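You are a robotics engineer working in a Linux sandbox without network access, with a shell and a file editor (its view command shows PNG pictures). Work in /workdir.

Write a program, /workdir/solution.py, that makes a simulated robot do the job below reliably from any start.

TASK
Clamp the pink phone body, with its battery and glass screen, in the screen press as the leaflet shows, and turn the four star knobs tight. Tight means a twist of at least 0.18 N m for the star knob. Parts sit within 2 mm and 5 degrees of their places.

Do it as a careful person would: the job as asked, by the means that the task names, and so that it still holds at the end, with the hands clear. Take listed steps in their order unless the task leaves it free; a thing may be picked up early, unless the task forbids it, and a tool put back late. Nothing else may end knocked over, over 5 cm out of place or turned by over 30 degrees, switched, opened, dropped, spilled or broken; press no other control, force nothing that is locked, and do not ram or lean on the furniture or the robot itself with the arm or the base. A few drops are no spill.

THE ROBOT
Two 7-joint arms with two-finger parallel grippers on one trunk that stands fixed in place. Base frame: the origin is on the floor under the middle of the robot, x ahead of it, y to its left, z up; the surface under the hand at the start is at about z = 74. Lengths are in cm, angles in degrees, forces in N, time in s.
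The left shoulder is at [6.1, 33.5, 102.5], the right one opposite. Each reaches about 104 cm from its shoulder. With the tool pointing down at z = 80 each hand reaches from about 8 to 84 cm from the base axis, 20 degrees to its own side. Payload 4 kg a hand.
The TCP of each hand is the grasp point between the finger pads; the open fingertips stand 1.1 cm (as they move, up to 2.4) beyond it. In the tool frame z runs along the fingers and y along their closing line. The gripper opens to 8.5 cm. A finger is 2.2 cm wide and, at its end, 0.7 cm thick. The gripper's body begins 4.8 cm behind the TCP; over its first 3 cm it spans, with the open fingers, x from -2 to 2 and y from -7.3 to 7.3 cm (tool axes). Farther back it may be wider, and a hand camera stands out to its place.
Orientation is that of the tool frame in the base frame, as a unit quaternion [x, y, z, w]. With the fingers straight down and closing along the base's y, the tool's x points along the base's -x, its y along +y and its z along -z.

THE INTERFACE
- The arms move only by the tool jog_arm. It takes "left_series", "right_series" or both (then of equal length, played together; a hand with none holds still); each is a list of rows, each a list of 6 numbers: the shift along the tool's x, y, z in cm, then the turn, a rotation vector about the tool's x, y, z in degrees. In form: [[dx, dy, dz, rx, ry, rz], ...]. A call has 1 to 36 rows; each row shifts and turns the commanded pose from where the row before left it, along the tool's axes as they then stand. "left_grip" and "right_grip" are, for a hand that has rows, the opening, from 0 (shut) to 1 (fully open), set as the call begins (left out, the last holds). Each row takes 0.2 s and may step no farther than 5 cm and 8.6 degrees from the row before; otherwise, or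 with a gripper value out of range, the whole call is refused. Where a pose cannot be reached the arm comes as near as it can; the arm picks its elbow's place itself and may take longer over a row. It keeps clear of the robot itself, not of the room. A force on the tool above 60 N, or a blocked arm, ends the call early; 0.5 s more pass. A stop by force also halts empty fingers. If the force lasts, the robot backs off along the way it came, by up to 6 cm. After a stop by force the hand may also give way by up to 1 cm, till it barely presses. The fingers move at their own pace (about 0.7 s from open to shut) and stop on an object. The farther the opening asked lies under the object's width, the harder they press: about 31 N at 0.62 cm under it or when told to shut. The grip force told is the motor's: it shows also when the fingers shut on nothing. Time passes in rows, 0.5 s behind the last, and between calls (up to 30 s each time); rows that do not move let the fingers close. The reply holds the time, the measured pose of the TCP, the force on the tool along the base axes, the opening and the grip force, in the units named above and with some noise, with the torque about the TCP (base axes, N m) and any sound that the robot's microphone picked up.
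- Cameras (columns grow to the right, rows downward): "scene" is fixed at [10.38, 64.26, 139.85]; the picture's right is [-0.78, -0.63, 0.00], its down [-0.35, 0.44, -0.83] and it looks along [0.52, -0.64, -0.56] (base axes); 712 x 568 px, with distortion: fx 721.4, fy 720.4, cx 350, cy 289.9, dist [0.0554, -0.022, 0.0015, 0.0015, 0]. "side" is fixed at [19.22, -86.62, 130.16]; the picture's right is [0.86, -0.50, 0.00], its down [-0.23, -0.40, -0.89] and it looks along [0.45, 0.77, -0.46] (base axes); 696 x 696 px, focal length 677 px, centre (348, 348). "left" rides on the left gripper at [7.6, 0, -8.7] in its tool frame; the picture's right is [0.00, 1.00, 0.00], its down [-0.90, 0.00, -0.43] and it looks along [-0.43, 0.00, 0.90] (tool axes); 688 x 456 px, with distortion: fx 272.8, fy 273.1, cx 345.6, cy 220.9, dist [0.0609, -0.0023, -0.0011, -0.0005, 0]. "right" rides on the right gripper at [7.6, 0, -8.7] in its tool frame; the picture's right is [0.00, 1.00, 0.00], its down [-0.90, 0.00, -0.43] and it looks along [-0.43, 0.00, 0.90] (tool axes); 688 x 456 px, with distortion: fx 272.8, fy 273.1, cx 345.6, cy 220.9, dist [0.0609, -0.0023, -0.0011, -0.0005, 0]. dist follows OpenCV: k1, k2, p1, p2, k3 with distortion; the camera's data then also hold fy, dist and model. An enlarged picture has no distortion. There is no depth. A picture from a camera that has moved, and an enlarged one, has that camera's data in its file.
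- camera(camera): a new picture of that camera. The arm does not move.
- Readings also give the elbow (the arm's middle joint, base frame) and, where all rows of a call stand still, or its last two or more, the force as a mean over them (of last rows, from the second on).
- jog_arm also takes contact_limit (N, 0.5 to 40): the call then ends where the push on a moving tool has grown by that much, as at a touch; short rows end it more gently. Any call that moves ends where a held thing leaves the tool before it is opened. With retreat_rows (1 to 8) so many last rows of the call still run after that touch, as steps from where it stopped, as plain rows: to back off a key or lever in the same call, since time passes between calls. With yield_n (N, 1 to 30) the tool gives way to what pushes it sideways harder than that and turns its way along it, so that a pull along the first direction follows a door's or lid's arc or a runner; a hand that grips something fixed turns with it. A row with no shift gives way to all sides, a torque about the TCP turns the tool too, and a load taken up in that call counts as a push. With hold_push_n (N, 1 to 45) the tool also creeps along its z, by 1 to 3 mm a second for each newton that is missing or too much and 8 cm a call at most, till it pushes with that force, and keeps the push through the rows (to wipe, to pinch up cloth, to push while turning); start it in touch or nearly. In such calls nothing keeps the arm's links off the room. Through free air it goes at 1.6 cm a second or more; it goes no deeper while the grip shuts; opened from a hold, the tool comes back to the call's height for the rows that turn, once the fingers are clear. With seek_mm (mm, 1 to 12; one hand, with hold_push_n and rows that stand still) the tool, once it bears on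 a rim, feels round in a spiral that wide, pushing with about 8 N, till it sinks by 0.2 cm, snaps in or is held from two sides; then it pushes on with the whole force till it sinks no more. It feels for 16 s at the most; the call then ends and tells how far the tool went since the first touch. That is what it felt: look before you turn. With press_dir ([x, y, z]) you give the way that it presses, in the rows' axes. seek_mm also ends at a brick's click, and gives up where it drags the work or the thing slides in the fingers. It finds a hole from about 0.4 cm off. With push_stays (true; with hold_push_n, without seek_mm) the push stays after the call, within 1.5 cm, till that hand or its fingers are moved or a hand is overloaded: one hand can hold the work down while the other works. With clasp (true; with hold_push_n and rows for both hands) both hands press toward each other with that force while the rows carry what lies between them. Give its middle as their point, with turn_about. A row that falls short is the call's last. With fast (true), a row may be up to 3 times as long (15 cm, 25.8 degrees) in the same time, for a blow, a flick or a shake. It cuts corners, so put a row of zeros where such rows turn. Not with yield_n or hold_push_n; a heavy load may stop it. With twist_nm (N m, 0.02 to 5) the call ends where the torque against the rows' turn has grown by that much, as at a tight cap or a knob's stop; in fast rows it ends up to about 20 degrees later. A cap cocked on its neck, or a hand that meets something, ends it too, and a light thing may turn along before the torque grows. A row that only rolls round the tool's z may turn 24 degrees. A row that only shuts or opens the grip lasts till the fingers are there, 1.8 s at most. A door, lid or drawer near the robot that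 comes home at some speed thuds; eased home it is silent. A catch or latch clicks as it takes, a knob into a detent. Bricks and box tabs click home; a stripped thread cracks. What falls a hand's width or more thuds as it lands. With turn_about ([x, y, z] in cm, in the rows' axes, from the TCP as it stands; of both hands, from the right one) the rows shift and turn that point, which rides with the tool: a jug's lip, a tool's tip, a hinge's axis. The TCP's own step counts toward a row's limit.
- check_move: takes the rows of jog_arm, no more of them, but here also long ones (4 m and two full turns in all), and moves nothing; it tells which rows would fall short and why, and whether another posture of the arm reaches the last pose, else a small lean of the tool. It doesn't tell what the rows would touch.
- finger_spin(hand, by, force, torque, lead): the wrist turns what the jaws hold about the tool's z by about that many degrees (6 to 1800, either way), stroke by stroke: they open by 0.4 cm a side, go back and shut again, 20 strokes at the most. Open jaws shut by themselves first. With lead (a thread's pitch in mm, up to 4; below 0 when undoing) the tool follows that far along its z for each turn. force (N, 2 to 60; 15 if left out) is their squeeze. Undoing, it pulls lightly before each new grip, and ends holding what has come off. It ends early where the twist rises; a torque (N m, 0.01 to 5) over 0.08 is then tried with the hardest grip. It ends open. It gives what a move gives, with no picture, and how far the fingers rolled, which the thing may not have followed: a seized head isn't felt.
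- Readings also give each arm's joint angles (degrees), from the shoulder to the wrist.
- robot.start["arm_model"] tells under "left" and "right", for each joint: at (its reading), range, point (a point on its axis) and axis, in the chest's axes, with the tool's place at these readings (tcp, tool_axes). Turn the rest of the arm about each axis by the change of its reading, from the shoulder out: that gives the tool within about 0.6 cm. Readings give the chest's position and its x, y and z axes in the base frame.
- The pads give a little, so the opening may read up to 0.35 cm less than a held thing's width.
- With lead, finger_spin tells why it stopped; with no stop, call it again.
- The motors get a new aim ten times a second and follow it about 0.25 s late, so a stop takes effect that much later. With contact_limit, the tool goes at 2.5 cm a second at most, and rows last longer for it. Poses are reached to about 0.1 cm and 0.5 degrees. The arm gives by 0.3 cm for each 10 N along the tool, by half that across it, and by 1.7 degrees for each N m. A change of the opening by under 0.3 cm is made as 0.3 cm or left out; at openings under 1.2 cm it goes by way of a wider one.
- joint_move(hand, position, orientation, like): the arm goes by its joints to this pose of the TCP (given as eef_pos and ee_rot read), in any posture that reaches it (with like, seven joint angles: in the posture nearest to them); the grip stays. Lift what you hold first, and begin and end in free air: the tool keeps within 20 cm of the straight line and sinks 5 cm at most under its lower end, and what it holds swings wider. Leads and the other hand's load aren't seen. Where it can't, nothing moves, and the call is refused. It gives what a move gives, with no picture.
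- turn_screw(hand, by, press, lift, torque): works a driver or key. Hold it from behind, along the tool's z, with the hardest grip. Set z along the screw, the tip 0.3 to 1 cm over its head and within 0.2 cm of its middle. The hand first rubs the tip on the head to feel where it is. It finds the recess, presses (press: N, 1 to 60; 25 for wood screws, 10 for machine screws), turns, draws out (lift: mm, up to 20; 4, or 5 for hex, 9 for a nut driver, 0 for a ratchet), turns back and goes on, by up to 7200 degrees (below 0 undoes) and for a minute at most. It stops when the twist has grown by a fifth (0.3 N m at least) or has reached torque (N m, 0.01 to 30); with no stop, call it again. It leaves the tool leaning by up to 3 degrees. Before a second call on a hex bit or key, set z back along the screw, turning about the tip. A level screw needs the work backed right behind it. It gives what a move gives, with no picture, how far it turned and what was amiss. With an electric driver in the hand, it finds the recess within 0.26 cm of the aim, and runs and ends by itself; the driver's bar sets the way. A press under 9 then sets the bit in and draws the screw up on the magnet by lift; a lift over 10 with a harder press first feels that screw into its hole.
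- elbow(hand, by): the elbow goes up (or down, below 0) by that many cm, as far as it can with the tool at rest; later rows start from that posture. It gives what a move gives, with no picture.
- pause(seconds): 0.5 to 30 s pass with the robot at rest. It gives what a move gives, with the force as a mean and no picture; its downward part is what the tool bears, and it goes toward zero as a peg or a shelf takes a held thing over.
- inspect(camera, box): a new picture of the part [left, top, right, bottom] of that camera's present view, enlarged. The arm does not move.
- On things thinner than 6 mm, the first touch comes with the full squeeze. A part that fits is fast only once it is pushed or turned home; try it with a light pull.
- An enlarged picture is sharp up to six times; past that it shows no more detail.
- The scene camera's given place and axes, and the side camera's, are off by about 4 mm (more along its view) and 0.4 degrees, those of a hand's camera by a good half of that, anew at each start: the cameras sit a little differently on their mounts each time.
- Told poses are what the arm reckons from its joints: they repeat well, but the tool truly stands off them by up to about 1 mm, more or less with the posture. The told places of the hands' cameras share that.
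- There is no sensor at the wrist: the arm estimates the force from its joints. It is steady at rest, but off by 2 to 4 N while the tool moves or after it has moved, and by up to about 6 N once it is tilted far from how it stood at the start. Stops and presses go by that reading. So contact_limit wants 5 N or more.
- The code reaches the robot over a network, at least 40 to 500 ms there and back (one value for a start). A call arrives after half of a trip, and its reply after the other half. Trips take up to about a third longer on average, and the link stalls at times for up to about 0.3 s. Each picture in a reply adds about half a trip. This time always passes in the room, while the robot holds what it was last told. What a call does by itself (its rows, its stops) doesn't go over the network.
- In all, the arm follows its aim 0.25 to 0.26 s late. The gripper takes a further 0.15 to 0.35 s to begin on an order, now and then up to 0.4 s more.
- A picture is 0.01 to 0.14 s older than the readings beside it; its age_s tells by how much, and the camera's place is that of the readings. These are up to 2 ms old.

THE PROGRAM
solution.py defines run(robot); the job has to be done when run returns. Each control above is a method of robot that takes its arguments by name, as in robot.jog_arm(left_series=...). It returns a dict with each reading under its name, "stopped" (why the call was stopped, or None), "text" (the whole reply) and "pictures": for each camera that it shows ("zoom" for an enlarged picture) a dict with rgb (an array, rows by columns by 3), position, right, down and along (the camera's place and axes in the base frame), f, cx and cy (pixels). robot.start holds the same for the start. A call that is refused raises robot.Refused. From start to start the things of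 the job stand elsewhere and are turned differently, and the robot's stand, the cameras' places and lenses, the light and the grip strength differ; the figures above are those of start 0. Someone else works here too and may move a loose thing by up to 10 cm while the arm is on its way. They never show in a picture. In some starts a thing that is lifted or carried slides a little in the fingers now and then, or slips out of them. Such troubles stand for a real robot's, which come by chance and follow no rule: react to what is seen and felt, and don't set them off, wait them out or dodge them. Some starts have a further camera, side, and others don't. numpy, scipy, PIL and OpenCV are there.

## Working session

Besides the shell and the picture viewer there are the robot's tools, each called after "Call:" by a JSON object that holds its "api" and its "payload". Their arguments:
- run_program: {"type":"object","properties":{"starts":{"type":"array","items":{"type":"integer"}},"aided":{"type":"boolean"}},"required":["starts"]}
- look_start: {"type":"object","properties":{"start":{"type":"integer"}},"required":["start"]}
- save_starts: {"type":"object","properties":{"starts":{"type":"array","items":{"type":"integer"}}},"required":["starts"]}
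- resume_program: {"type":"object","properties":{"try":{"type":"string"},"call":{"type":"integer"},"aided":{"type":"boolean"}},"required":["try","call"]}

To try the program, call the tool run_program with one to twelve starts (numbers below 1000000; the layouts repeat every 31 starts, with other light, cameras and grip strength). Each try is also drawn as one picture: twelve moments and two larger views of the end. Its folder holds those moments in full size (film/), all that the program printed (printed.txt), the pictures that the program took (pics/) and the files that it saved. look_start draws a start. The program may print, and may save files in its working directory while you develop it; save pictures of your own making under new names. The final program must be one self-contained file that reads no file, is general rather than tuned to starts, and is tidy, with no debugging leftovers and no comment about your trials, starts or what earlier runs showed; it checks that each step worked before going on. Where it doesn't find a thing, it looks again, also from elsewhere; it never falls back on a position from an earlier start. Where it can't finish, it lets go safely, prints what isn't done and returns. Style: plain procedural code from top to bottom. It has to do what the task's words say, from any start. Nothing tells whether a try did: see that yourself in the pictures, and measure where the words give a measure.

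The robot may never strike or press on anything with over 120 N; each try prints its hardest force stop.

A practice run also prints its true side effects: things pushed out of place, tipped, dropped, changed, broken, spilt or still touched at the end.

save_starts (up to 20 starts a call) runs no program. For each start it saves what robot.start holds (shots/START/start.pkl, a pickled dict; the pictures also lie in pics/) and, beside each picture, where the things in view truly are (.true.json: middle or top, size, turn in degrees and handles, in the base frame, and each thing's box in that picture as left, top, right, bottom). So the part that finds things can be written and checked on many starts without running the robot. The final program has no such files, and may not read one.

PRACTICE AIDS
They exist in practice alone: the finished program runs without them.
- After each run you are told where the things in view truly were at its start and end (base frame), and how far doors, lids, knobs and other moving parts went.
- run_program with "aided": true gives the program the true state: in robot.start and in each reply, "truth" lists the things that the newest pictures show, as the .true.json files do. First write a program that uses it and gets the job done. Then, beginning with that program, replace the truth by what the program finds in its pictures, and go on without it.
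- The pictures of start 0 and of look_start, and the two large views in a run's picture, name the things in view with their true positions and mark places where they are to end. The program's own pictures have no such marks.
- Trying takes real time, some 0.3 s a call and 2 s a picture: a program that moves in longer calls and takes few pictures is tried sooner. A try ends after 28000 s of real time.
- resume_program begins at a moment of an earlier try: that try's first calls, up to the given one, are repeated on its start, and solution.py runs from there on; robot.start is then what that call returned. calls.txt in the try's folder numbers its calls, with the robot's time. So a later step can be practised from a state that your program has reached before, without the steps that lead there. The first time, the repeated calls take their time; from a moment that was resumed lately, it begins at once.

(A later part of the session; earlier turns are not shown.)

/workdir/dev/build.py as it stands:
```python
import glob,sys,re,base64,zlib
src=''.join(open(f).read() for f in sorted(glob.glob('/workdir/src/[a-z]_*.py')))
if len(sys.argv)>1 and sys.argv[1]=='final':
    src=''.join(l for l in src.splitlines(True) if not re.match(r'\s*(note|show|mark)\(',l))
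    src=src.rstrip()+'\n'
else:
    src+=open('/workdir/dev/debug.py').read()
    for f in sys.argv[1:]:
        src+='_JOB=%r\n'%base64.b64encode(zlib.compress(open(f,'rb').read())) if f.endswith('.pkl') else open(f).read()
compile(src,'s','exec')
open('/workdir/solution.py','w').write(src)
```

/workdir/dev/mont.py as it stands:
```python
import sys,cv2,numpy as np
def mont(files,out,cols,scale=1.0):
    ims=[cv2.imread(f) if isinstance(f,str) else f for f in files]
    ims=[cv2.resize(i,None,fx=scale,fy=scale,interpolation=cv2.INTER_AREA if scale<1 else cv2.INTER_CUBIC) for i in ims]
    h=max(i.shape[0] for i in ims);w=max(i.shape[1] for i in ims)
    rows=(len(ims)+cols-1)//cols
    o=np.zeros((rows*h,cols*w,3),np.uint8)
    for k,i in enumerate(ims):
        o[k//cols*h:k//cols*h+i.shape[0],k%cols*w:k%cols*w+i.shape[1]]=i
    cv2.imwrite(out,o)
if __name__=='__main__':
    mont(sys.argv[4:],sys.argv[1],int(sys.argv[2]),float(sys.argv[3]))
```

Call:
{"api": "resume_program", "payload": {"try": "052_start5", "call": 239, "aided": true}}

```text
start 5: the program ran to its end; ended at 464 s after 68 calls; force stops 0; side effects: none; picture: runs/071_start5/film.png
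truly, at the start (base frame, cm): corner guide middle [41.6, -25.4, 75.2], turned -6.0 degrees; corner guide middle [40.9, 5.9, 75.2], turned 179.0 degrees; corner guide middle [73.5, -18.4, 75.2], turned 69.0 degrees; corner guide middle [49.5, 1.6, 75.2], turned -164.0 degrees; pink phone body middle [42.4, 30.2, 75.3], turned 14.0 degrees; slim battery middle [44.6, 21.5, 75.2], turned 14.0 degrees; glass screen middle [69.5, 40.0, 75.1], turned -2.0 degrees; foam pad middle [69.2, 31.0, 75.3], turned -2.0 degrees; pressure plate middle [64.0, -23.5, 74.5], turned -67.0 degrees; cross bar middle [72.7, 18.7, 74.5], turned -15.0 degrees; cross bar middle [82.8, -19.0, 74.5], turned 155.0 degrees; star knob middle [58.6, -10.0, 75.0], turned 122.0 degrees; star knob middle [43.1, -14.8, 75.0], turned -162.0 degrees; star knob middle [72.9, -2.4, 75.0], turned -99.0 degrees; star knob middle [46.1, -24.4, 75.0], turned -98.0 degrees; purple cell middle [52.4, -36.5, 77.6], turned -90.0 degrees
truly, at the end (base frame, cm): corner guide middle [63.2, 15.9, 76.6], turned 0.0 degrees; corner guide middle [63.2, 4.0, 76.6], turned -90.0 degrees; corner guide middle [57.8, 16.0, 76.6], turned 90.0 degrees; corner guide middle [57.8, 4.0, 76.6], turned 180.0 degrees; pink phone body middle [60.5, 9.9, 75.9], turned -90.0 degrees; slim battery middle [60.5, 11.1, 76.1], turned -90.0 degrees; glass screen middle [69.5, 40.0, 75.1], turned -2.0 degrees; foam pad middle [69.2, 31.0, 75.3], turned -2.0 degrees; pressure plate middle [64.0, -23.5, 74.5], turned -67.0 degrees; cross bar middle [72.7, 18.7, 74.5], turned -15.0 degrees; cross bar middle [82.8, -19.0, 74.5], turned 155.0 degrees; star knob middle [58.6, -10.0, 75.0], turned 122.0 degrees; star knob middle [43.1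, -14.8, 75.0], turned -162.0 degrees; star knob middle [72.9, -2.4, 75.0], turned -99.0 degrees; star knob middle [46.1, -24.4, 75.0], turned -98.0 degrees; press base middle [60.5, 10.0, 76.9], turned -90.0 degrees
left 0 180

drop [-0.3 -1.   0.6] -4.0 0; sq [0.  0.3 0.5] -1.0 7; sq [0.  0.  0.5] 0.0 6; True
end [0.  0.  0.2] 0.0 0; [8 367s] UNSEATED battery; [30 413s] SQUARED -0.31 -0.97 3.99 [-1.2 -1.2  0.4]; [45 433s] SQUARED -0.07 0.32 3.83 [ 0.2  0.8 -1. ] cpu 12 real 123
```

```bash
cd /workdir && python dev/build.py final && awk 'length>120{print FILENAME": "FNR}' solution.py; python -m pyflakes solution.py 2>&1 | head; python - <<'EOF'
import ast,re
s=open('/workdir/solution.py').read();t=ast.parse(s)
names=[n.name for n in t.body if isinstance(n,(ast.FunctionDef,ast.ClassDef))]
for n in t.body:
    if isinstance(n,ast.Assign):
        names+=[x.id for tg in n.targets for x in ast.walk(tg) if isinstance(x,ast.Name)]
print([n for n in names if len(re.findall(r'\b%s\b'%n,s))<2])
for f in ast.walk(t):
    if isinstance(f,ast.FunctionDef):
        st={x.id for x in ast.walk(f) if isinstance(x,ast.Name) and isinstance(x.ctx,ast.Store)}|{a.arg for a in f.args.args}
        ld={x.id for x in ast.walk(f) if isinstance(x,ast.Name) and isinstance(x.ctx,ast.Load)}
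        if st-ld-{'_'}: print(f.name,st-ld-{'_'})
EOF
grep -nE "note\(|show\(|mark\(|open\(|truth" solution.py; wc -l solution.py; cp solution.py dev/final_072.py; rm -rf dev/src_072; cp -r src dev/src_072
```

```text
python3.13: No module named pyflakes
['run']
2281 solution.py
```

View /workdir/runs/054_start154/film.png

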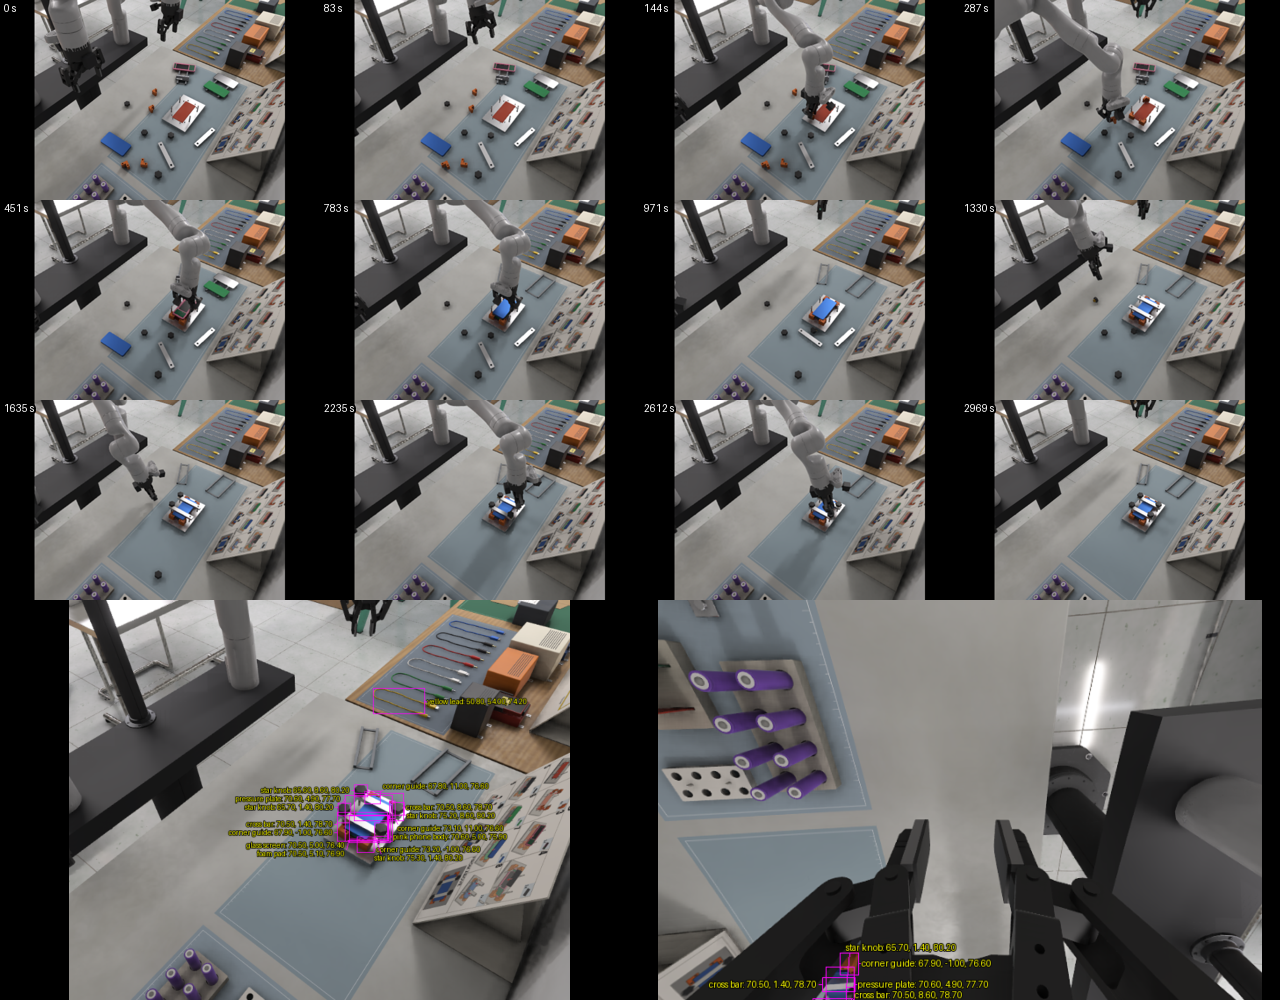

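Call:
{"api": "run_program", "payload": {"starts": [58,59,61,155,156,157,158,159,160,161,162,163]}}

```text
start 58: the program ran to its end; ended at 1773 s after 1083 calls; force stops 0; side effects: none; picture: runs/072_start58/film.png
truly, at the start (base frame, cm): corner guide middle [46.6, -2.7, 75.2], turned -133.0 degrees; corner guide middle [77.1, -1.9, 75.2], turned -159.0 degrees; corner guide middle [45.7, -28.9, 75.2], turned -32.0 degrees; corner guide middle [47.9, -11.4, 75.2], turned -163.0 degrees; pink phone body middle [46.4, 18.4, 75.3], turned -13.0 degrees; slim battery middle [44.4, 9.7, 75.2], turned -13.0 degrees; glass screen middle [67.8, 35.7, 75.1], turned 16.0 degrees; foam pad middle [70.3, 27.1, 75.3], turned 16.0 degrees; pressure plate middle [86.2, -30.8, 74.5], turned -178.0 degrees; cross bar middle [79.3, 10.4, 74.5], turned 3.0 degrees; cross bar middle [74.1, -13.1, 74.5], turned 127.0 degrees; star knob middle [73.8, -24.9, 75.0], turned -126.0 degrees; star knob middle [53.7, -16.6, 75.0], turned 93.0 degrees; star knob middle [68.0, -27.8, 75.0], turned -151.0 degrees; star knob middle [53.3, 3.7, 75.0], turned -29.0 degrees; parts rest middle [69.1, 31.4, 74.5], turned -74.0 degrees
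truly, at the end (base frame, cm): corner guide middle [62.8, -1.0, 76.6], turned -180.0 degrees; corner guide middle [68.2, 11.0, 76.6], turned 0.0 degrees; corner guide middle [62.8, 11.0, 76.6], turned 90.0 degrees; corner guide middle [68.2, -1.0, 76.6], turned -90.0 degrees; pink phone body middle [65.6, 5.0, 75.9], turned -90.0 degrees; slim battery middle [65.6, 6.1, 76.1], turned -90.0 degrees; glass screen middle [65.5, 4.9, 76.4], turned -90.0 degrees; foam pad middle [65.5, 5.0, 76.9], turned -90.0 degrees; pressure plate middle [65.6, 5.0, 77.7], turned -90.0 degrees; cross bar middle [65.6, 8.6, 78.7], turned 90.0 degrees; cross bar middle [65.6, 1.4, 78.7], turned 90.0 degrees; star knob middle [60.7, 8.6, 80.2], turned 72.0 degrees; star knob middle [70.3, 8.6, 80.2], turned -78.0 degrees; star knob middle [60.7, 1.4, 80.2], turned 67.0 degrees; star knob middle [70.3, 1.4, 80.2], turned 69.0 degrees; purple cell middle [57.4, -45.5, 77.6], turned -90.0 degrees
Done: the phone is clamped and the four star knobs are tight.

start 59: the program ran to its end; ended at 1543 s after 982 calls; force stops 0; side effects: none; picture: runs/072_start59/film.png
truly, at the start (base frame, cm): corner guide middle [61.1, -10.2, 75.2], turned -23.0 degrees; corner guide middle [54.7, -0.3, 75.2], turned -27.0 degrees; corner guide middle [79.4, -23.5, 75.2], turned 68.0 degrees; corner guide middle [75.7, 27.4, 75.2], turned -102.0 degrees; pink phone body middle [54.1, 41.9, 75.3], turned -35.0 degrees; slim battery middle [49.0, 34.5, 75.2], turned -35.0 degrees; glass screen middle [71.3, 46.5, 75.1], turned -14.0 degrees; foam pad middle [69.1, 37.8, 75.3], turned -14.0 degrees; pressure plate middle [44.3, -11.7, 74.5], turned -80.0 degrees; cross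 bar middle [47.8, 15.6, 74.5], turned -49.0 degrees; cross bar middle [84.9, -14.0, 74.5], turned 128.0 degrees; star knob middle [78.0, 5.4, 75.0], turned 11.0 degrees; star knob middle [61.4, -19.3, 75.0], turned 77.0 degrees; star knob middle [76.4, 13.5, 75.0], turned 169.0 degrees; star knob middle [63.8, -0.4, 75.0], turned -14.0 degrees; purple cell middle [57.4, -31.5, 77.6], turned -90.0 degrees
truly, at the end (base frame, cm): corner guide middle [62.8, 21.0, 76.6], turned 90.0 degrees; corner guide middle [68.2, 21.0, 76.6], turned 0.0 degrees; corner guide middle [62.8, 9.0, 76.6], turned -180.0 degrees; corner guide middle [68.2, 9.0, 76.6], turned -90.0 degrees; pink phone body middle [65.4, 15.0, 75.9], turned -90.0 degrees; slim battery middle [65.5, 16.2, 76.1], turned -90.0 degrees; glass screen middle [65.4, 15.1, 76.4], turned -90.0 degrees; foam pad middle [65.6, 15.0, 76.9], turned -90.0 degrees; pressure plate middle [65.5, 14.9, 77.7], turned -90.0 degrees; cross bar middle [65.5, 18.6, 78.7], turned -90.0 degrees; cross bar middle [65.5, 11.4, 78.7], turned 90.0 degrees; star knob middle [70.3, 18.6, 80.2], turned -126.0 degrees; star knob middle [70.3, 11.4, 80.2], turned -30.0 degrees; star knob middle [60.7, 18.6, 80.2], turned -5.0 degrees; star knob middle [60.7, 11.4, 80.2], turned -122.0 degrees; purple cell middle [57.4, -43.5, 77.6], turned -90.0 degrees
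Done: the phone is clamped and the four star knobs are tight.

start 61: the program ran to its end; ended at 1798 s after 1060 calls; force stops 0; side effects: none; picture: runs/072_start61/film.png
truly, at the start (base frame, cm): corner guide middle [71.3, -25.8, 75.2], turned -151.0 degrees; corner guide middle [57.3, -2.3, 75.2], turned 159.0 degrees; corner guide middle [52.1, 7.4, 75.2], turned 168.0 degrees; corner guide middle [66.1, -30.9, 75.2], turned 64.0 degrees; pink phone body middle [53.6, 32.8, 75.3], turned 25.0 degrees; slim battery middle [57.4, 24.6, 75.2], turned 25.0 degrees; glass screen middle [77.0, 36.5, 75.1], turned -7.0 degrees; foam pad middle [75.9, 27.6, 75.3], turned -7.0 degrees; pressure plate middle [56.0, -25.9, 74.5], turned -178.0 degrees; cross bar middle [84.6, -1.2, 74.5], turned -11.0 degrees; cross bar middle [75.8, -17.8, 74.5], turned -120.0 degrees; star knob middle [62.6, -14.9, 75.0], turned 125.0 degrees; star knob middle [78.3, -26.4, 75.0], turned 152.0 degrees; star knob middle [45.6, -7.0, 75.0], turned -70.0 degrees; star knob middle [72.6, -9.4, 75.0], turned 153.0 degrees; purple cell middle [62.4, -41.5, 77.6], turned -90.0 degrees
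truly, at the end (base frame, cm): corner guide middle [73.2, -1.0, 76.6], turned -90.0 degrees; corner guide middle [67.8, -1.0, 76.6], turned -180.0 degrees; corner guide middle [67.8, 10.9, 76.6], turned 90.0 degrees; corner guide middle [73.1, 10.9, 76.6], turned 0.0 degrees; pink phone body middle [70.4, 5.0, 75.9], turned -90.0 degrees; slim battery middle [70.5, 6.2, 76.1], turned -90.0 degrees; glass screen middle [70.5, 5.0, 76.4], turned -90.0 degrees; foam pad middle [70.4, 5.0, 76.9], turned -90.0 degrees; pressure plate middle [70.5, 4.9, 77.7], turned 90.0 degrees; cross bar middle [70.4, 8.6, 78.7], turned -90.0 degrees; cross bar middle [70.6, 1.4, 78.7], turned -90.0 degrees; star knob middle [65.7, 8.6, 80.2], turned -25.0 degrees; star knob middle [75.3, 1.4, 80.2], turned -115.0 degrees; star knob middle [65.7, 1.4, 80.2], turned 158.0 degrees; star knob middle [75.3, 8.6, 80.2], turned -28.0 degrees; yellow lead middle [50.8, 54.0, 74.2]
Done: the phone is clamped and the four star knobs are tight.

start 155: the program ran to its end; ended at 1514 s after 963 calls; force stops 0; side effects: none; picture: runs/072_start155/film.png
truly, at the start (base frame, cm): corner guide middle [84.9, -25.9, 75.2], turned -129.0 degrees; corner guide middle [75.4, 3.4, 75.2], turned 148.0 degrees; corner guide middle [72.1, -11.4, 75.2], turned 104.0 degrees; corner guide middle [49.2, -25.5, 75.2], turned 4.0 degrees; pink phone body middle [42.9, 14.2, 75.3], turned 25.0 degrees; slim battery middle [46.6, 6.0, 75.2], turned 25.0 degrees; glass screen middle [65.5, 28.4, 75.1], turned -8.0 degrees; foam pad middle [64.3, 19.5, 75.3], turned -8.0 degrees; pressure plate middle [57.4, -20.0, 74.5], turned -81.0 degrees; cross bar middle [69.1, -26.4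, 74.5], turned -89.0 degrees; cross bar middle [85.5, -37.1, 74.5], turned -4.0 degrees; star knob middle [71.9, 10.3, 75.0], turned 109.0 degrees; star knob middle [56.1, -35.0, 75.0], turned 80.0 degrees; star knob middle [44.8, -16.8, 75.0], turned 60.0 degrees; star knob middle [71.6, -20.3, 75.0], turned 20.0 degrees; purple cell middle [52.4, -46.5, 77.6], turned -90.0 degrees
truly, at the end (base frame, cm): corner guide middle [63.2, -5.9, 76.6], turned -90.0 degrees; corner guide middle [57.9, 6.0, 76.6], turned 90.0 degrees; corner guide middle [57.9, -5.9, 76.6], turned 180.0 degrees; corner guide middle [63.2, 6.0, 76.6], turned 0.0 degrees; pink phone body middle [60.6, 0.1, 75.9], turned -90.0 degrees; slim battery middle [60.6, 1.2, 76.1], turned -90.0 degrees; glass screen middle [60.5, 0.0, 76.4], turned -90.0 degrees; foam pad middle [60.5, 0.0, 76.9], turned -90.0 degrees; pressure plate middle [60.5, 0.1, 77.7], turned -90.0 degrees; cross bar middle [60.6, -3.5, 78.7], turned -90.0 degrees; cross bar middle [60.5, 3.7, 78.7], turned -90.0 degrees; star knob middle [55.7, 3.6, 80.2], turned -86.0 degrees; star knob middle [55.7, -3.6, 80.2], turned -50.0 degrees; star knob middle [65.3, 3.6, 80.2], turned -110.0 degrees; star knob middle [65.3, -3.6, 80.2], turned -93.0 degrees; purple cell middle [52.4, -46.5, 77.6], turned -90.0 degrees
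Done: the phone is clamped and the four star knobs are tight.

start 156: the program ran to its end; ended at 1809 s after 1031 calls; force stops 0; side effects: none; picture: runs/072_start156/film.png
truly, at the start (base frame, cm): corner guide middle [53.7, -10.8, 75.2], turned 179.0 degrees; corner guide middle [45.3, -12.1, 75.2], turned -110.0 degrees; corner guide middle [55.6, -16.6, 75.2], turned -104.0 degrees; corner guide middle [70.1, -28.5, 75.2], turned -87.0 degrees; pink phone body middle [50.8, 22.3, 75.3], turned 1.0 degrees; slim battery middle [51.0, 13.3, 75.2], turned 1.0 degrees; glass screen middle [71.1, 23.0, 75.1], turned 19.0 degrees; foam pad middle [74.1, 14.5, 75.3], turned 19.0 degrees; pressure plate middle [46.4, -39.2, 74.5], turned 137.0 degrees; cross bar middle [75.5, -20.4, 74.5], turned -100.0 degrees; cross bar middle [60.2, -24.6, 74.5], turned 44.0 degrees; star knob middle [68.0, -39.8, 75.0], turned 141.0 degrees; star knob middle [51.9, -0.2, 75.0], turned -50.0 degrees; star knob middle [83.2, -26.3, 75.0], turned -123.0 degrees; star knob middle [93.6, -32.6, 75.0], turned -26.0 degrees; parts rest middle [50.9, 17.8, 74.5], turned -89.0 degrees
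truly, at the end (base frame, cm): corner guide middle [62.7, -10.9, 76.6], turned -180.0 degrees; corner guide middle [62.8, 1.0, 76.6], turned 90.0 degrees; corner guide middle [68.1, 1.0, 76.6], turned 0.0 degrees; corner guide middle [68.1, -10.9, 76.6], turned -90.0 degrees; pink phone body middle [65.4, -5.0, 75.9], turned -90.0 degrees; slim battery middle [65.4, -3.9, 76.1], turned -90.0 degrees; glass screen middle [65.4, -5.0, 76.4], turned -90.0 degrees; foam pad middle [65.4, -4.9, 76.9], turned -90.0 degrees; pressure plate middle [65.5, -4.9, 77.7], turned -90.0 degrees; cross bar middle [65.4, -8.5, 78.7], turned -90.0 degrees; cross bar middle [65.5, -1.4, 78.7], turned 90.0 degrees; star knob middle [60.6, -8.6, 80.2], turned 17.0 degrees; star knob middle [70.2, -8.6, 80.2], turned 145.0 degrees; star knob middle [60.6, -1.4, 80.2], turned 81.0 degrees; star knob middle [70.2, -1.4, 80.2], turned -161.0 degrees; yellow lead middle [45.8, 44.0, 74.2]
Done: the phone is clamped and the four star knobs are tight.

start 157: the program ran to its end; ended at 1855 s after 1195 calls; force stops 0; side effects: none; picture: runs/072_start157/film.png
truly, at the start (base frame, cm): corner guide middle [45.1, 15.2, 75.2], turned -165.0 degrees; corner guide middle [53.7, 16.9, 75.2], turned -45.0 degrees; corner guide middle [75.6, 18.4, 75.2], turned 59.0 degrees; corner guide middle [51.0, -9.8, 75.2], turned -170.0 degrees; pink phone body middle [51.1, 37.1, 75.3], turned 36.0 degrees; slim battery middle [56.4, 29.8, 75.2], turned 36.0 degrees; glass screen middle [69.1, 35.1, 75.1], turned -1.0 degrees; foam pad middle [69.0, 26.1, 75.3], turned -1.0 degrees; pressure plate middle [57.6, -23.0, 74.5], turned 52.0 degrees; cross bar middle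 [61.9, -6.2, 74.5], turned -92.0 degrees; cross bar middle [94.3, -19.0, 74.5], turned 49.0 degrees; star knob middle [44.9, -4.0, 75.0], turned -175.0 degrees; star knob middle [77.4, -1.0, 75.0], turned 52.0 degrees; star knob middle [67.6, -20.6, 75.0], turned -123.0 degrees; star knob middle [83.6, -32.4, 75.0], turned -151.0 degrees; parts rest middle [53.8, 33.5, 74.5], turned -54.0 degrees
truly, at the end (base frame, cm): corner guide middle [68.2, 4.0, 76.6], turned -90.0 degrees; corner guide middle [68.2, 16.0, 76.6], turned 0.0 degrees; corner guide middle [62.9, 16.0, 76.6], turned 90.0 degrees; corner guide middle [62.9, 4.0, 76.6], turned -180.0 degrees; pink phone body middle [65.5, 10.0, 75.9], turned -90.0 degrees; slim battery middle [65.6, 11.2, 76.1], turned -90.0 degrees; glass screen middle [65.6, 9.9, 76.4], turned -90.0 degrees; foam pad middle [65.6, 10.0, 76.9], turned -90.0 degrees; pressure plate middle [65.6, 10.1, 77.7], turned 90.0 degrees; cross bar middle [65.5, 13.6, 78.7], turned -91.0 degrees; cross bar middle [65.4, 6.3, 78.7], turned 90.0 degrees; star knob middle [60.7, 6.4, 80.2], turned 52.0 degrees; star knob middle [70.3, 6.4, 80.2], turned -66.0 degrees; star knob middle [70.3, 13.6, 80.2], turned 120.0 degrees; star knob middle [60.7, 13.6, 80.2], turned 116.0 degrees; purple cell middle [57.4, -44.5, 77.6], turned -90.0 degrees
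Done: the phone is clamped and the four star knobs are tight.

start 158: the program ran to its end; ended at 1633 s after 959 calls; force stops 0; side effects: none; picture: runs/072_start158/film.png
truly, at the start (base frame, cm): corner guide middle [53.0, -3.2, 75.2], turned -74.0 degrees; corner guide middle [78.0, -31.5, 75.2], turned -11.0 degrees; corner guide middle [78.8, -9.2, 75.2], turned -153.0 degrees; corner guide middle [66.7, -14.0, 75.2], turned 49.0 degrees; pink phone body middle [59.0, 28.1, 75.3], turned 13.0 degrees; slim battery middle [61.1, 19.4, 75.2], turned 13.0 degrees; glass screen middle [75.0, 24.8, 75.1], turned 0.0 degrees; foam pad middle [75.0, 15.8, 75.3], turned 0.0 degrees; pressure plate middle [45.3, -32.4, 74.5], turned 166.0 degrees; cross bar middle [53.7, -18.9, 74.5], turned 14.0 degrees; cross bar middle [71.4, -25.1, 74.5], turned -88.0 degrees; star knob middle [70.5, -33.9, 75.0], turned 72.0 degrees; star knob middle [57.4, -31.9, 75.0], turned -146.0 degrees; star knob middle [74.6, -18.5, 75.0], turned 12.0 degrees; star knob middle [87.6, -26.8, 75.0], turned 139.0 degrees; purple cell middle [57.4, -46.5, 77.6], turned -90.0 degrees
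truly, at the end (base frame, cm): corner guide middle [68.2, -6.0, 76.6], turned -90.0 degrees; corner guide middle [68.2, 6.0, 76.6], turned 0.0 degrees; corner guide middle [62.9, -6.0, 76.6], turned 180.0 degrees; corner guide middle [62.9, 6.0, 76.6], turned 90.0 degrees; pink phone body middle [65.5, 0.1, 75.9], turned -90.0 degrees; slim battery middle [65.5, 1.3, 76.1], turned -90.0 degrees; glass screen middle [65.6, -0.1, 76.4], turned -90.0 degrees; foam pad middle [65.6, 0.0, 76.9], turned -90.0 degrees; pressure plate middle [65.6, 0.0, 77.7], turned -90.0 degrees; cross bar middle [65.6, 3.6, 78.7], turned 90.0 degrees; cross bar middle [65.5, -3.6, 78.7], turned -90.0 degrees; star knob middle [70.3, -3.6, 80.2], turned -22.0 degrees; star knob middle [60.7, -3.6, 80.2], turned 104.0 degrees; star knob middle [60.7, 3.6, 80.2], turned -132.0 degrees; star knob middle [70.3, 3.6, 80.2], turned 168.0 degrees; yellow lead middle [45.8, 49.0, 74.2]
Done: the phone is clamped and the four star knobs are tight.

start 159: the program ran to its end; ended at 1730 s after 1096 calls; force stops 0; side effects: none; picture: runs/072_start159/film.png
truly, at the start (base frame, cm): corner guide middle [47.8, 8.3, 75.2], turned 40.0 degrees; corner guide middle [91.8, -26.4, 75.2], turned -134.0 degrees; corner guide middle [52.1, -12.6, 75.2], turned -29.0 degrees; corner guide middle [61.9, -10.5, 75.2], turned 67.0 degrees; pink phone body middle [51.6, 33.0, 75.3], turned 13.0 degrees; slim battery middle [53.6, 24.2, 75.2], turned 13.0 degrees; glass screen middle [68.1, 37.6, 75.1], turned 11.0 degrees; foam pad middle [69.9, 28.8, 75.3], turned 11.0 degrees; pressure plate middle [52.6, -19.9, 74.5], turned 172.0 degrees; cross bar middle [47.0,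 -1.5, 74.5], turned 118.0 degrees; cross bar middle [78.3, 10.9, 74.5], turned -25.0 degrees; star knob middle [78.3, 0.9, 75.0], turned 94.0 degrees; star knob middle [73.1, -13.1, 75.0], turned 23.0 degrees; star knob middle [70.1, -22.8, 75.0], turned 114.0 degrees; star knob middle [79.9, -5.8, 75.0], turned -131.0 degrees; parts rest middle [52.6, 28.6, 74.5], turned -77.0 degrees
truly, at the end (base frame, cm): corner guide middle [68.1, -1.0, 76.6], turned -90.0 degrees; corner guide middle [62.8, -1.0, 76.6], turned -180.0 degrees; corner guide middle [68.1, 10.9, 76.6], turned 0.0 degrees; corner guide middle [62.8, 10.9, 76.6], turned 90.0 degrees; pink phone body middle [65.4, 5.0, 75.9], turned -90.0 degrees; slim battery middle [65.5, 6.1, 76.1], turned -90.0 degrees; glass screen middle [65.5, 5.0, 76.4], turned -90.0 degrees; foam pad middle [65.5, 4.9, 76.9], turned -90.0 degrees; pressure plate middle [65.5, 4.9, 77.7], turned -90.0 degrees; cross bar middle [65.5, 1.4, 78.7], turned 90.0 degrees; cross bar middle [65.4, 8.6, 78.7], turned -90.0 degrees; star knob middle [70.3, 8.6, 80.2], turned -149.0 degrees; star knob middle [60.7, 8.6, 80.2], turned -107.0 degrees; star knob middle [60.7, 1.4, 80.2], turned -53.0 degrees; star knob middle [70.3, 1.4, 80.2], turned -5.0 degrees; purple cell middle [57.4, -45.5, 77.6], turned -90.0 degrees
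Done: the phone is clamped and the four star knobs are tight.

start 160: the program ran to its end; ended at 1472 s after 907 calls; force stops 0; side effects: none; picture: runs/072_start160/film.png
truly, at the start (base frame, cm): corner guide middle [41.6, -25.4, 75.2], turned -6.0 degrees; corner guide middle [40.9, 5.9, 75.2], turned 179.0 degrees; corner guide middle [73.5, -18.4, 75.2], turned 69.0 degrees; corner guide middle [49.5, 1.6, 75.2], turned -164.0 degrees; pink phone body middle [42.4, 30.3, 75.3], turned 14.0 degrees; slim battery middle [44.6, 21.5, 75.2], turned 14.0 degrees; glass screen middle [69.4, 40.0, 75.1], turned -2.0 degrees; foam pad middle [69.2, 31.1, 75.3], turned -2.0 degrees; pressure plate middle [64.1, -23.4, 74.5], turned -67.0 degrees; cross bar middle [72.7, 18.7, 74.5], turned -15.0 degrees; cross bar middle [82.8, -19.0, 74.5], turned 155.0 degrees; star knob middle [58.6, -10.0, 75.0], turned 122.0 degrees; star knob middle [43.1, -14.8, 75.0], turned -162.0 degrees; star knob middle [72.9, -2.4, 75.0], turned -99.0 degrees; star knob middle [46.2, -24.4, 75.0], turned -98.0 degrees; purple cell middle [52.4, -36.5, 77.6], turned -90.0 degrees
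truly, at the end (base frame, cm): corner guide middle [63.2, 16.0, 76.6], turned 0.0 degrees; corner guide middle [63.2, 4.0, 76.6], turned -90.0 degrees; corner guide middle [57.9, 16.0, 76.6], turned 90.0 degrees; corner guide middle [57.9, 4.1, 76.6], turned 180.0 degrees; pink phone body middle [60.6, 10.0, 75.9], turned -90.0 degrees; slim battery middle [60.6, 11.2, 76.1], turned -90.0 degrees; glass screen middle [60.5, 10.0, 76.4], turned -90.0 degrees; foam pad middle [60.5, 10.0, 76.9], turned -90.0 degrees; pressure plate middle [60.5, 10.1, 77.7], turned 90.0 degrees; cross bar middle [60.5, 13.7, 78.7], turned -90.0 degrees; cross bar middle [60.5, 6.5, 78.7], turned 90.0 degrees; star knob middle [55.7, 6.4, 80.2], turned -23.0 degrees; star knob middle [65.3, 6.4, 80.2], turned 94.0 degrees; star knob middle [55.7, 13.6, 80.2], turned 84.0 degrees; star knob middle [65.3, 13.6, 80.2], turned 162.0 degrees; purple cell middle [52.4, -44.5, 77.6], turned -90.0 degrees
Done: the phone is clamped and the four star knobs are tight.

start 161: the program ran to its end; ended at 1352 s after 914 calls; force stops 0; side effects: none; picture: runs/072_start161/film.png
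truly, at the start (base frame, cm): corner guide middle [49.0, 11.0, 75.2], turned -125.0 degrees; corner guide middle [57.2, -5.5, 75.2], turned 114.0 degrees; corner guide middle [52.2, 1.0, 75.2], turned 57.0 degrees; corner guide middle [46.5, 5.0, 75.2], turned 93.0 degrees; pink phone body middle [48.8, 43.0, 75.3], turned 12.0 degrees; slim battery middle [50.8, 34.2, 75.2], turned 12.0 degrees; glass screen middle [71.2, 41.1, 75.1], turned -4.0 degrees; foam pad middle [70.6, 32.1, 75.3], turned -4.0 degrees; pressure plate middle [52.3, -20.3, 74.5], turned 25.0 degrees; cross bar middle [73.5, 20.9, 74.5], turned 142.0 degrees; cross bar middle [81.7, -15.4, 74.5], turned -156.0 degrees; star knob middle [67.5, -11.4, 75.0], turned -52.0 degrees; star knob middle [65.2, -16.5, 75.0], turned 180.0 degrees; star knob middle [72.1, 8.8, 75.0], turned 175.0 degrees; star knob middle [71.9, -1.7, 75.0], turned -131.0 degrees; parts rest middle [49.8, 38.6, 74.5], turned -78.0 degrees
truly, at the end (base frame, cm): corner guide middle [63.2, 9.0, 76.6], turned -90.0 degrees; corner guide middle [57.8, 9.0, 76.7], turned 180.0 degrees; corner guide middle [57.9, 20.9, 76.6], turned 89.0 degrees; corner guide middle [63.2, 20.9, 76.6], turned 0.0 degrees; pink phone body middle [60.6, 14.9, 75.9], turned -90.0 degrees; slim battery middle [60.7, 16.1, 76.1], turned -90.0 degrees; glass screen middle [60.5, 15.0, 76.4], turned -90.0 degrees; foam pad middle [60.5, 15.0, 76.9], turned -91.0 degrees; pressure plate middle [60.4, 15.0, 77.7], turned -91.0 degrees; cross bar middle [60.5, 18.6, 78.7], turned 89.0 degrees; cross bar middle [60.6, 11.4, 78.7], turned 90.0 degrees; star knob middle [55.7, 18.6, 80.2], turned 167.0 degrees; star knob middle [55.7, 11.4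, 80.2], turned 54.0 degrees; star knob middle [65.3, 18.6, 80.2], turned 57.0 degrees; star knob middle [65.3, 11.4, 80.2], turned 102.0 degrees; purple cell middle [52.4, -43.5, 77.6], turned -90.0 degrees
Done: the phone is clamped and the four star knobs are tight.

start 162: the program ran to its end; ended at 1944 s after 1003 calls; force stops 0; side effects: none; picture: runs/072_start162/film.png
truly, at the start (base frame, cm): corner guide middle [49.4, 6.7, 75.2], turned 17.0 degrees; corner guide middle [79.7, -23.4, 75.2], turned -118.0 degrees; corner guide middle [41.0, -2.6, 75.2], turned 8.0 degrees; corner guide middle [36.4, -10.3, 75.2], turned -135.0 degrees; pink phone body middle [49.8, 36.0, 75.3], turned 29.0 degrees; slim battery middle [54.3, 28.1, 75.2], turned 29.0 degrees; glass screen middle [69.3, 35.7, 75.1], turned 3.0 degrees; foam pad middle [69.9, 26.7, 75.3], turned 3.0 degrees; pressure plate middle [58.9, -7.5, 74.5], turned 162.0 degrees; cross bar middle [69.5, -15.6, 74.5], turned 85.0 degrees; cross bar middle [72.8, 4.5, 74.5], turned -2.0 degrees; star knob middle [43.4, 8.6, 75.0], turned 154.0 degrees; star knob middle [73.2, -9.2, 75.0], turned -84.0 degrees; star knob middle [61.9, -24.0, 75.0], turned -78.0 degrees; star knob middle [53.0, -19.1, 75.0], turned -125.0 degrees; parts rest middle [52.0, 32.0, 74.5], turned -61.0 degrees
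truly, at the end (base frame, cm): corner guide middle [63.2, 15.9, 76.6], turned 0.0 degrees; corner guide middle [57.9, 15.9, 76.6], turned 90.0 degrees; corner guide middle [57.9, 4.0, 76.6], turned -180.0 degrees; corner guide middle [63.2, 4.0, 76.6], turned -90.0 degrees; pink phone body middle [60.6, 10.0, 75.9], turned -90.0 degrees; slim battery middle [60.7, 11.1, 76.1], turned -90.0 degrees; glass screen middle [60.6, 9.9, 76.4], turned -90.0 degrees; foam pad middle [60.5, 9.9, 76.9], turned -90.0 degrees; pressure plate middle [60.5, 9.9, 77.7], turned 90.0 degrees; cross bar middle [60.6, 6.3, 78.7], turned 90.0 degrees; cross bar middle [60.6, 13.6, 78.7], turned 90.0 degrees; star knob middle [55.7, 13.6, 80.2], turned -16.0 degrees; star knob middle [65.3, 13.6, 80.2], turned 152.0 degrees; star knob middle [55.7, 6.4, 80.2], turned 158.0 degrees; star knob middle [65.3, 6.4, 80.2], turned 97.0 degrees; purple cell middle [52.4, -44.5, 77.6], turned -90.0 degrees
Done: the phone is clamped and the four star knobs are tight.

start 163: the program ran to its end; ended at 1415 s after 847 calls; force stops 0; side effects: none; picture: runs/072_start163/film.png
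truly, at the start (base frame, cm): corner guide middle [48.6, -2.1, 75.2], turned 162.0 degrees; corner guide middle [53.2, -40.6, 75.2], turned -118.0 degrees; corner guide middle [81.0, -36.5, 75.2], turned -17.0 degrees; corner guide middle [73.3, -44.7, 75.2], turned 115.0 degrees; pink phone body middle [49.0, 25.2, 75.3], turned 8.0 degrees; slim battery middle [50.2, 16.3, 75.2], turned 8.0 degrees; glass screen middle [68.5, 25.8, 75.1], turned -25.0 degrees; foam pad middle [64.7, 17.7, 75.3], turned -25.0 degrees; pressure plate middle [54.5, -29.4, 74.5], turned 124.0 degrees; cross bar middle [70.5, 0.2, 74.5], turned 2.0 degrees; cross bar middle [68.8, -23.7, 74.5], turned -103.0 degrees; star knob middle [74.3, -13.4, 75.0], turned 20.0 degrees; star knob middle [38.5, -18.8, 75.0], turned 5.0 degrees; star knob middle [44.3, -9.3, 75.0], turned -135.0 degrees; star knob middle [65.2, -29.7, 75.0], turned -132.0 degrees; parts rest middle [49.6, 20.8, 74.5], turned -82.0 degrees
truly, at the end (base frame, cm): corner guide middle [57.9, -10.9, 76.6], turned -180.0 degrees; corner guide middle [63.2, -10.9, 76.6], turned -90.0 degrees; corner guide middle [57.8, 1.0, 76.6], turned 90.0 degrees; corner guide middle [63.1, 1.0, 76.6], turned 1.0 degrees; pink phone body middle [60.4, -4.9, 75.9], turned -90.0 degrees; slim battery middle [60.4, -3.8, 76.1], turned -90.0 degrees; glass screen middle [60.5, -4.9, 76.4], turned -90.0 degrees; foam pad middle [60.4, -4.9, 76.9], turned -90.0 degrees; pressure plate middle [60.5, -4.9, 77.7], turned -89.0 degrees; cross bar middle [60.4, -1.3, 78.7], turned 91.0 degrees; cross bar middle [60.5, -8.5, 78.7], turned -90.0 degrees; star knob middle [65.3, -8.5, 80.2], turned -157.0 degrees; star knob middle [55.7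, -1.4, 80.2], turned -101.0 degrees; star knob middle [65.3, -1.3, 80.2], turned 96.0 degrees; star knob middle [55.7, -8.6, 80.2], turned 91.0 degrees; purple cell middle [52.4, -51.5, 77.6], turned -90.0 degrees
Done: the phone is clamped and the four star knobs are tight.
```

```bash
cd /workdir; ls runs/072_start157 runs/072_start157/film | head -30; head -3 runs/072_start157/calls.txt; for d in runs/072_*; do echo $d $(awk '{print $4}' $d/calls.txt | sort | uniq -c | tr '\n' ' ') $(awk 'NF>4' $d/calls.txt | wc -l); done
python - <<'EOF'
import cv2,glob,numpy as np
ims=[]
for d in sorted(glob.glob('runs/072_*')):
    im=cv2.imread(d+'/film.png')[400:600,994:1246]
    im=cv2.resize(im,None,fx=1.5,fy=1.5,interpolation=cv2.INTER_CUBIC);cv2.putText(im,d[-8:],(5,290),0,.6,(0,255,255),2);ims.append(im)
cv2.imwrite('view/ends.png',np.vstack([np.hstack(ims[i:i+4]) for i in (0,4,8)]))
EOF
cmp solution.py dev/final_072.py && echo same
```

```text
runs/072_start157:
calls.txt
film
film.png
pics
printed.txt
solution.py

runs/072_start157/film:
00_0s.png
01_44s.png
02_93s.png
03_170s.png
04_263s.png
05_413s.png
06_621s.png
07_777s.png
08_961s.png
09_1250s.png
10_1545s.png
11_1855s.png
1 0.1 s camera
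2 0.2 s camera
3 0.3 s camera
runs/072_start155 15 camera 203 inspect 739 jog_arm 6 pause 0
runs/072_start156 32 camera 209 inspect 784 jog_arm 6 pause 0
runs/072_start157 15 camera 265 inspect 909 jog_arm 6 pause 0
runs/072_start158 15 camera 198 inspect 740 jog_arm 6 pause 0
runs/072_start159 15 camera 210 inspect 865 jog_arm 6 pause 0
runs/072_start160 15 camera 190 inspect 696 jog_arm 6 pause 0
runs/072_start161 15 camera 187 inspect 706 jog_arm 6 pause 0
runs/072_start162 15 camera 213 inspect 769 jog_arm 6 pause 0
runs/072_start163 15 camera 186 inspect 640 jog_arm 6 pause 0
runs/072_start58 15 camera 211 inspect 851 jog_arm 6 pause 0
runs/072_start59 15 camera 196 inspect 765 jog_arm 6 pause 0
runs/072_start61 15 camera 210 inspect 829 jog_arm 6 pause 0
same
```

View /workdir/view/ends.png

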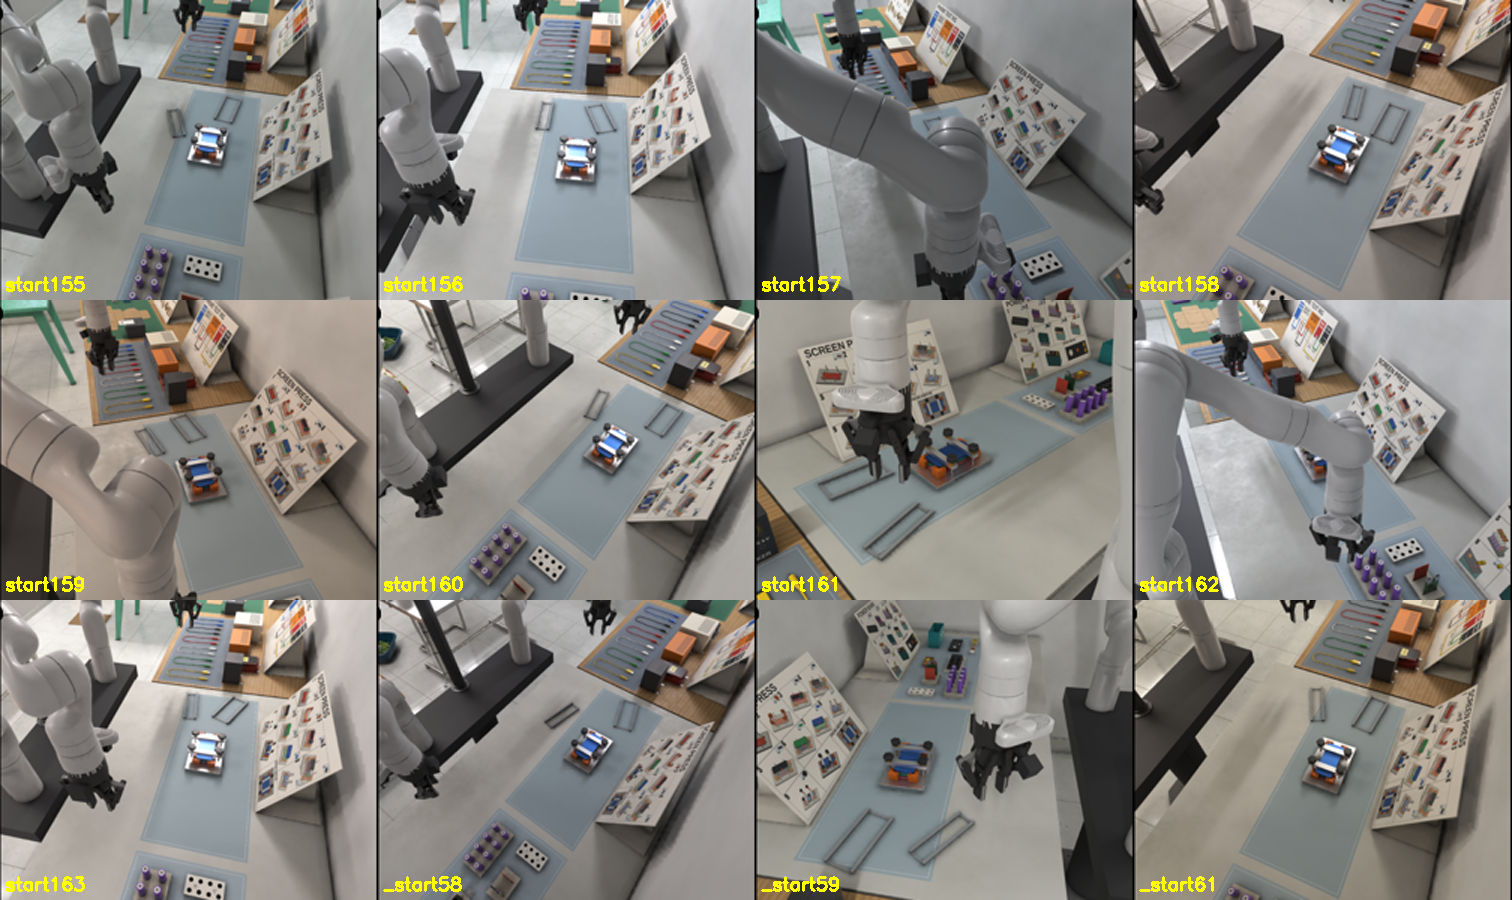

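```bash
cd /workdir && grep camera runs/072_start156/calls.txt | tr '\n' ';'; echo; ls runs/072_start156/pics | grep png | wc -l; ls runs/072_start156/pics | grep png | tr '\n' ' ' | cut -c1-1500; echo; ls runs/072_start157/pics | grep png | wc -l; cat dev/pn.py
```

```text
1 0.2 s camera;2 0.6 s camera;3 1.0 s camera;4 1.5 s camera;5 1.9 s camera;9 13.1 s camera;14 19.4 s camera;19 25.5 s camera;25 40.0 s camera;30 47.0 s camera;35 53.0 s camera;40 67.5 s camera;49 79.0 s camera;54 90.6 s camera;61 97.6 s camera;175 287.2 s camera;178 295.7 s camera;180 299.5 s camera;183 306.6 s camera;185 309.8 s camera;187 313.1 s camera;189 317.6 s camera;191 321.0 s camera;195 327.9 s camera;197 332.1 s camera;199 335.3 s camera;202 343.0 s camera;204 346.2 s camera;206 349.9 s camera;208 354.3 s camera;210 357.6 s camera;213 364.2 s camera;
245
000_left.png 000_right.png 000_scene.png 000_side.png 001_left.png 002_right.png 003_scene.png 004_left.png 005_right.png 010_left.png 011_zoom.png 012_zoom.png 017_left.png 018_zoom.png 019_zoom.png 023_left.png 024_zoom.png 025_zoom.png 031_right.png 032_zoom.png 033_zoom.png 037_right.png 038_zoom.png 039_zoom.png 043_right.png 044_zoom.png 045_zoom.png 049_left.png 050_zoom.png 052_zoom.png 053_zoom.png 054_zoom.png 055_zoom.png 057_zoom.png 058_zoom.png 060_left.png 062_zoom.png 063_zoom.png 067_right.png 068_zoom.png 070_zoom.png 071_zoom.png 072_zoom.png 073_zoom.png 076_right.png 077_zoom.png 078_zoom.png 080_zoom.png 090_zoom.png 093_zoom.png 094_zoom.png 1003_zoom.png 1006_zoom.png 1011_zoom.png 101_zoom.png 1026_zoom.png 1029_zoom.png 1034_zoom.png 103_zoom.png 1049_zoom.png 1052_zoom.png 1057_zoom.png 1073_zoom.png 1076_zoom.png 107_zoom.png 1081_zoom.png 108_zoom.png 1096_zoom.png 110_zoom.png 113_zoom.png 115_zoom.png 117_zoom.png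 120_zoom.png 122_zoom.png 124_zoom.png 127_zoom.png 136_zoom.png 138_zoom.png 139_zoom.png 146_zoom.png 148_zoom.png 152_zoom.png 153_zoom.png 157_zoom.png 166_zoom.png 168_zoom.png 169_zoom.png 176_zoom.png 178_zoom.png 181_zoom.png 182_zoom.png 186_zoom.png 195_zoom.png 201_zoom.png 203_zoom.png 205_zoom.png 207_right.png 211_left.png 213_left.png 216_right.png 219_right.png 221_right.png 223_right.png 225_right.png 226_zoom.png 230_left.png 232_left.png 234_left.png 238_right.png 240_right.png 242_right.png 244_right.png 246_right.p

284
import sys,glob,os,cv2
sys.path.insert(0,'/workdir/dev')
from mont import mont
run=sys.argv[1]
calls=[int(l.split()[0]) for l in open(f'/workdir/runs/{run}/calls.txt') if l.split()[-1] in('camera','inspect')]
fs=sorted((f for f in glob.glob(f'/workdir/runs/{run}/pics/*.png') if '/000_' not in f),key=lambda f:int(os.path.basename(f).split('_')[0]))
ims=[]
for n in map(int,sys.argv[4:]):
    i=cv2.imread(fs[calls.index(n)]);cv2.putText(i,str(n),(5,30),0,1,(0,255,255),2);ims.append(i)
mont(ims,'/workdir/view/pn.png',int(sys.argv[2]),float(sys.argv[3]))
```

```bash
cd /workdir && C=$(awk '($4=="camera"||$4=="inspect") && (($1>=158&&$1<=176)||($1>=208&&$1<=250)){print $1}' runs/072_start156/calls.txt | head -20 | tr '\n' ' '); echo $C; python dev/pn.py 072_start156 5 0.42 $C; cp view/pn.png view/p156.png; C=$(awk '($4=="inspect") && $1>62{print $1}' runs/072_start157/calls.txt | awk 'NR%3==0' | head -63 | tr '\n' ' '); python dev/pn.py 072_start157 9 0.25 $C
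```

```text
164 169 171 173 175 208 210 213 216 218 220 222 224 226 228 236 238 244
```

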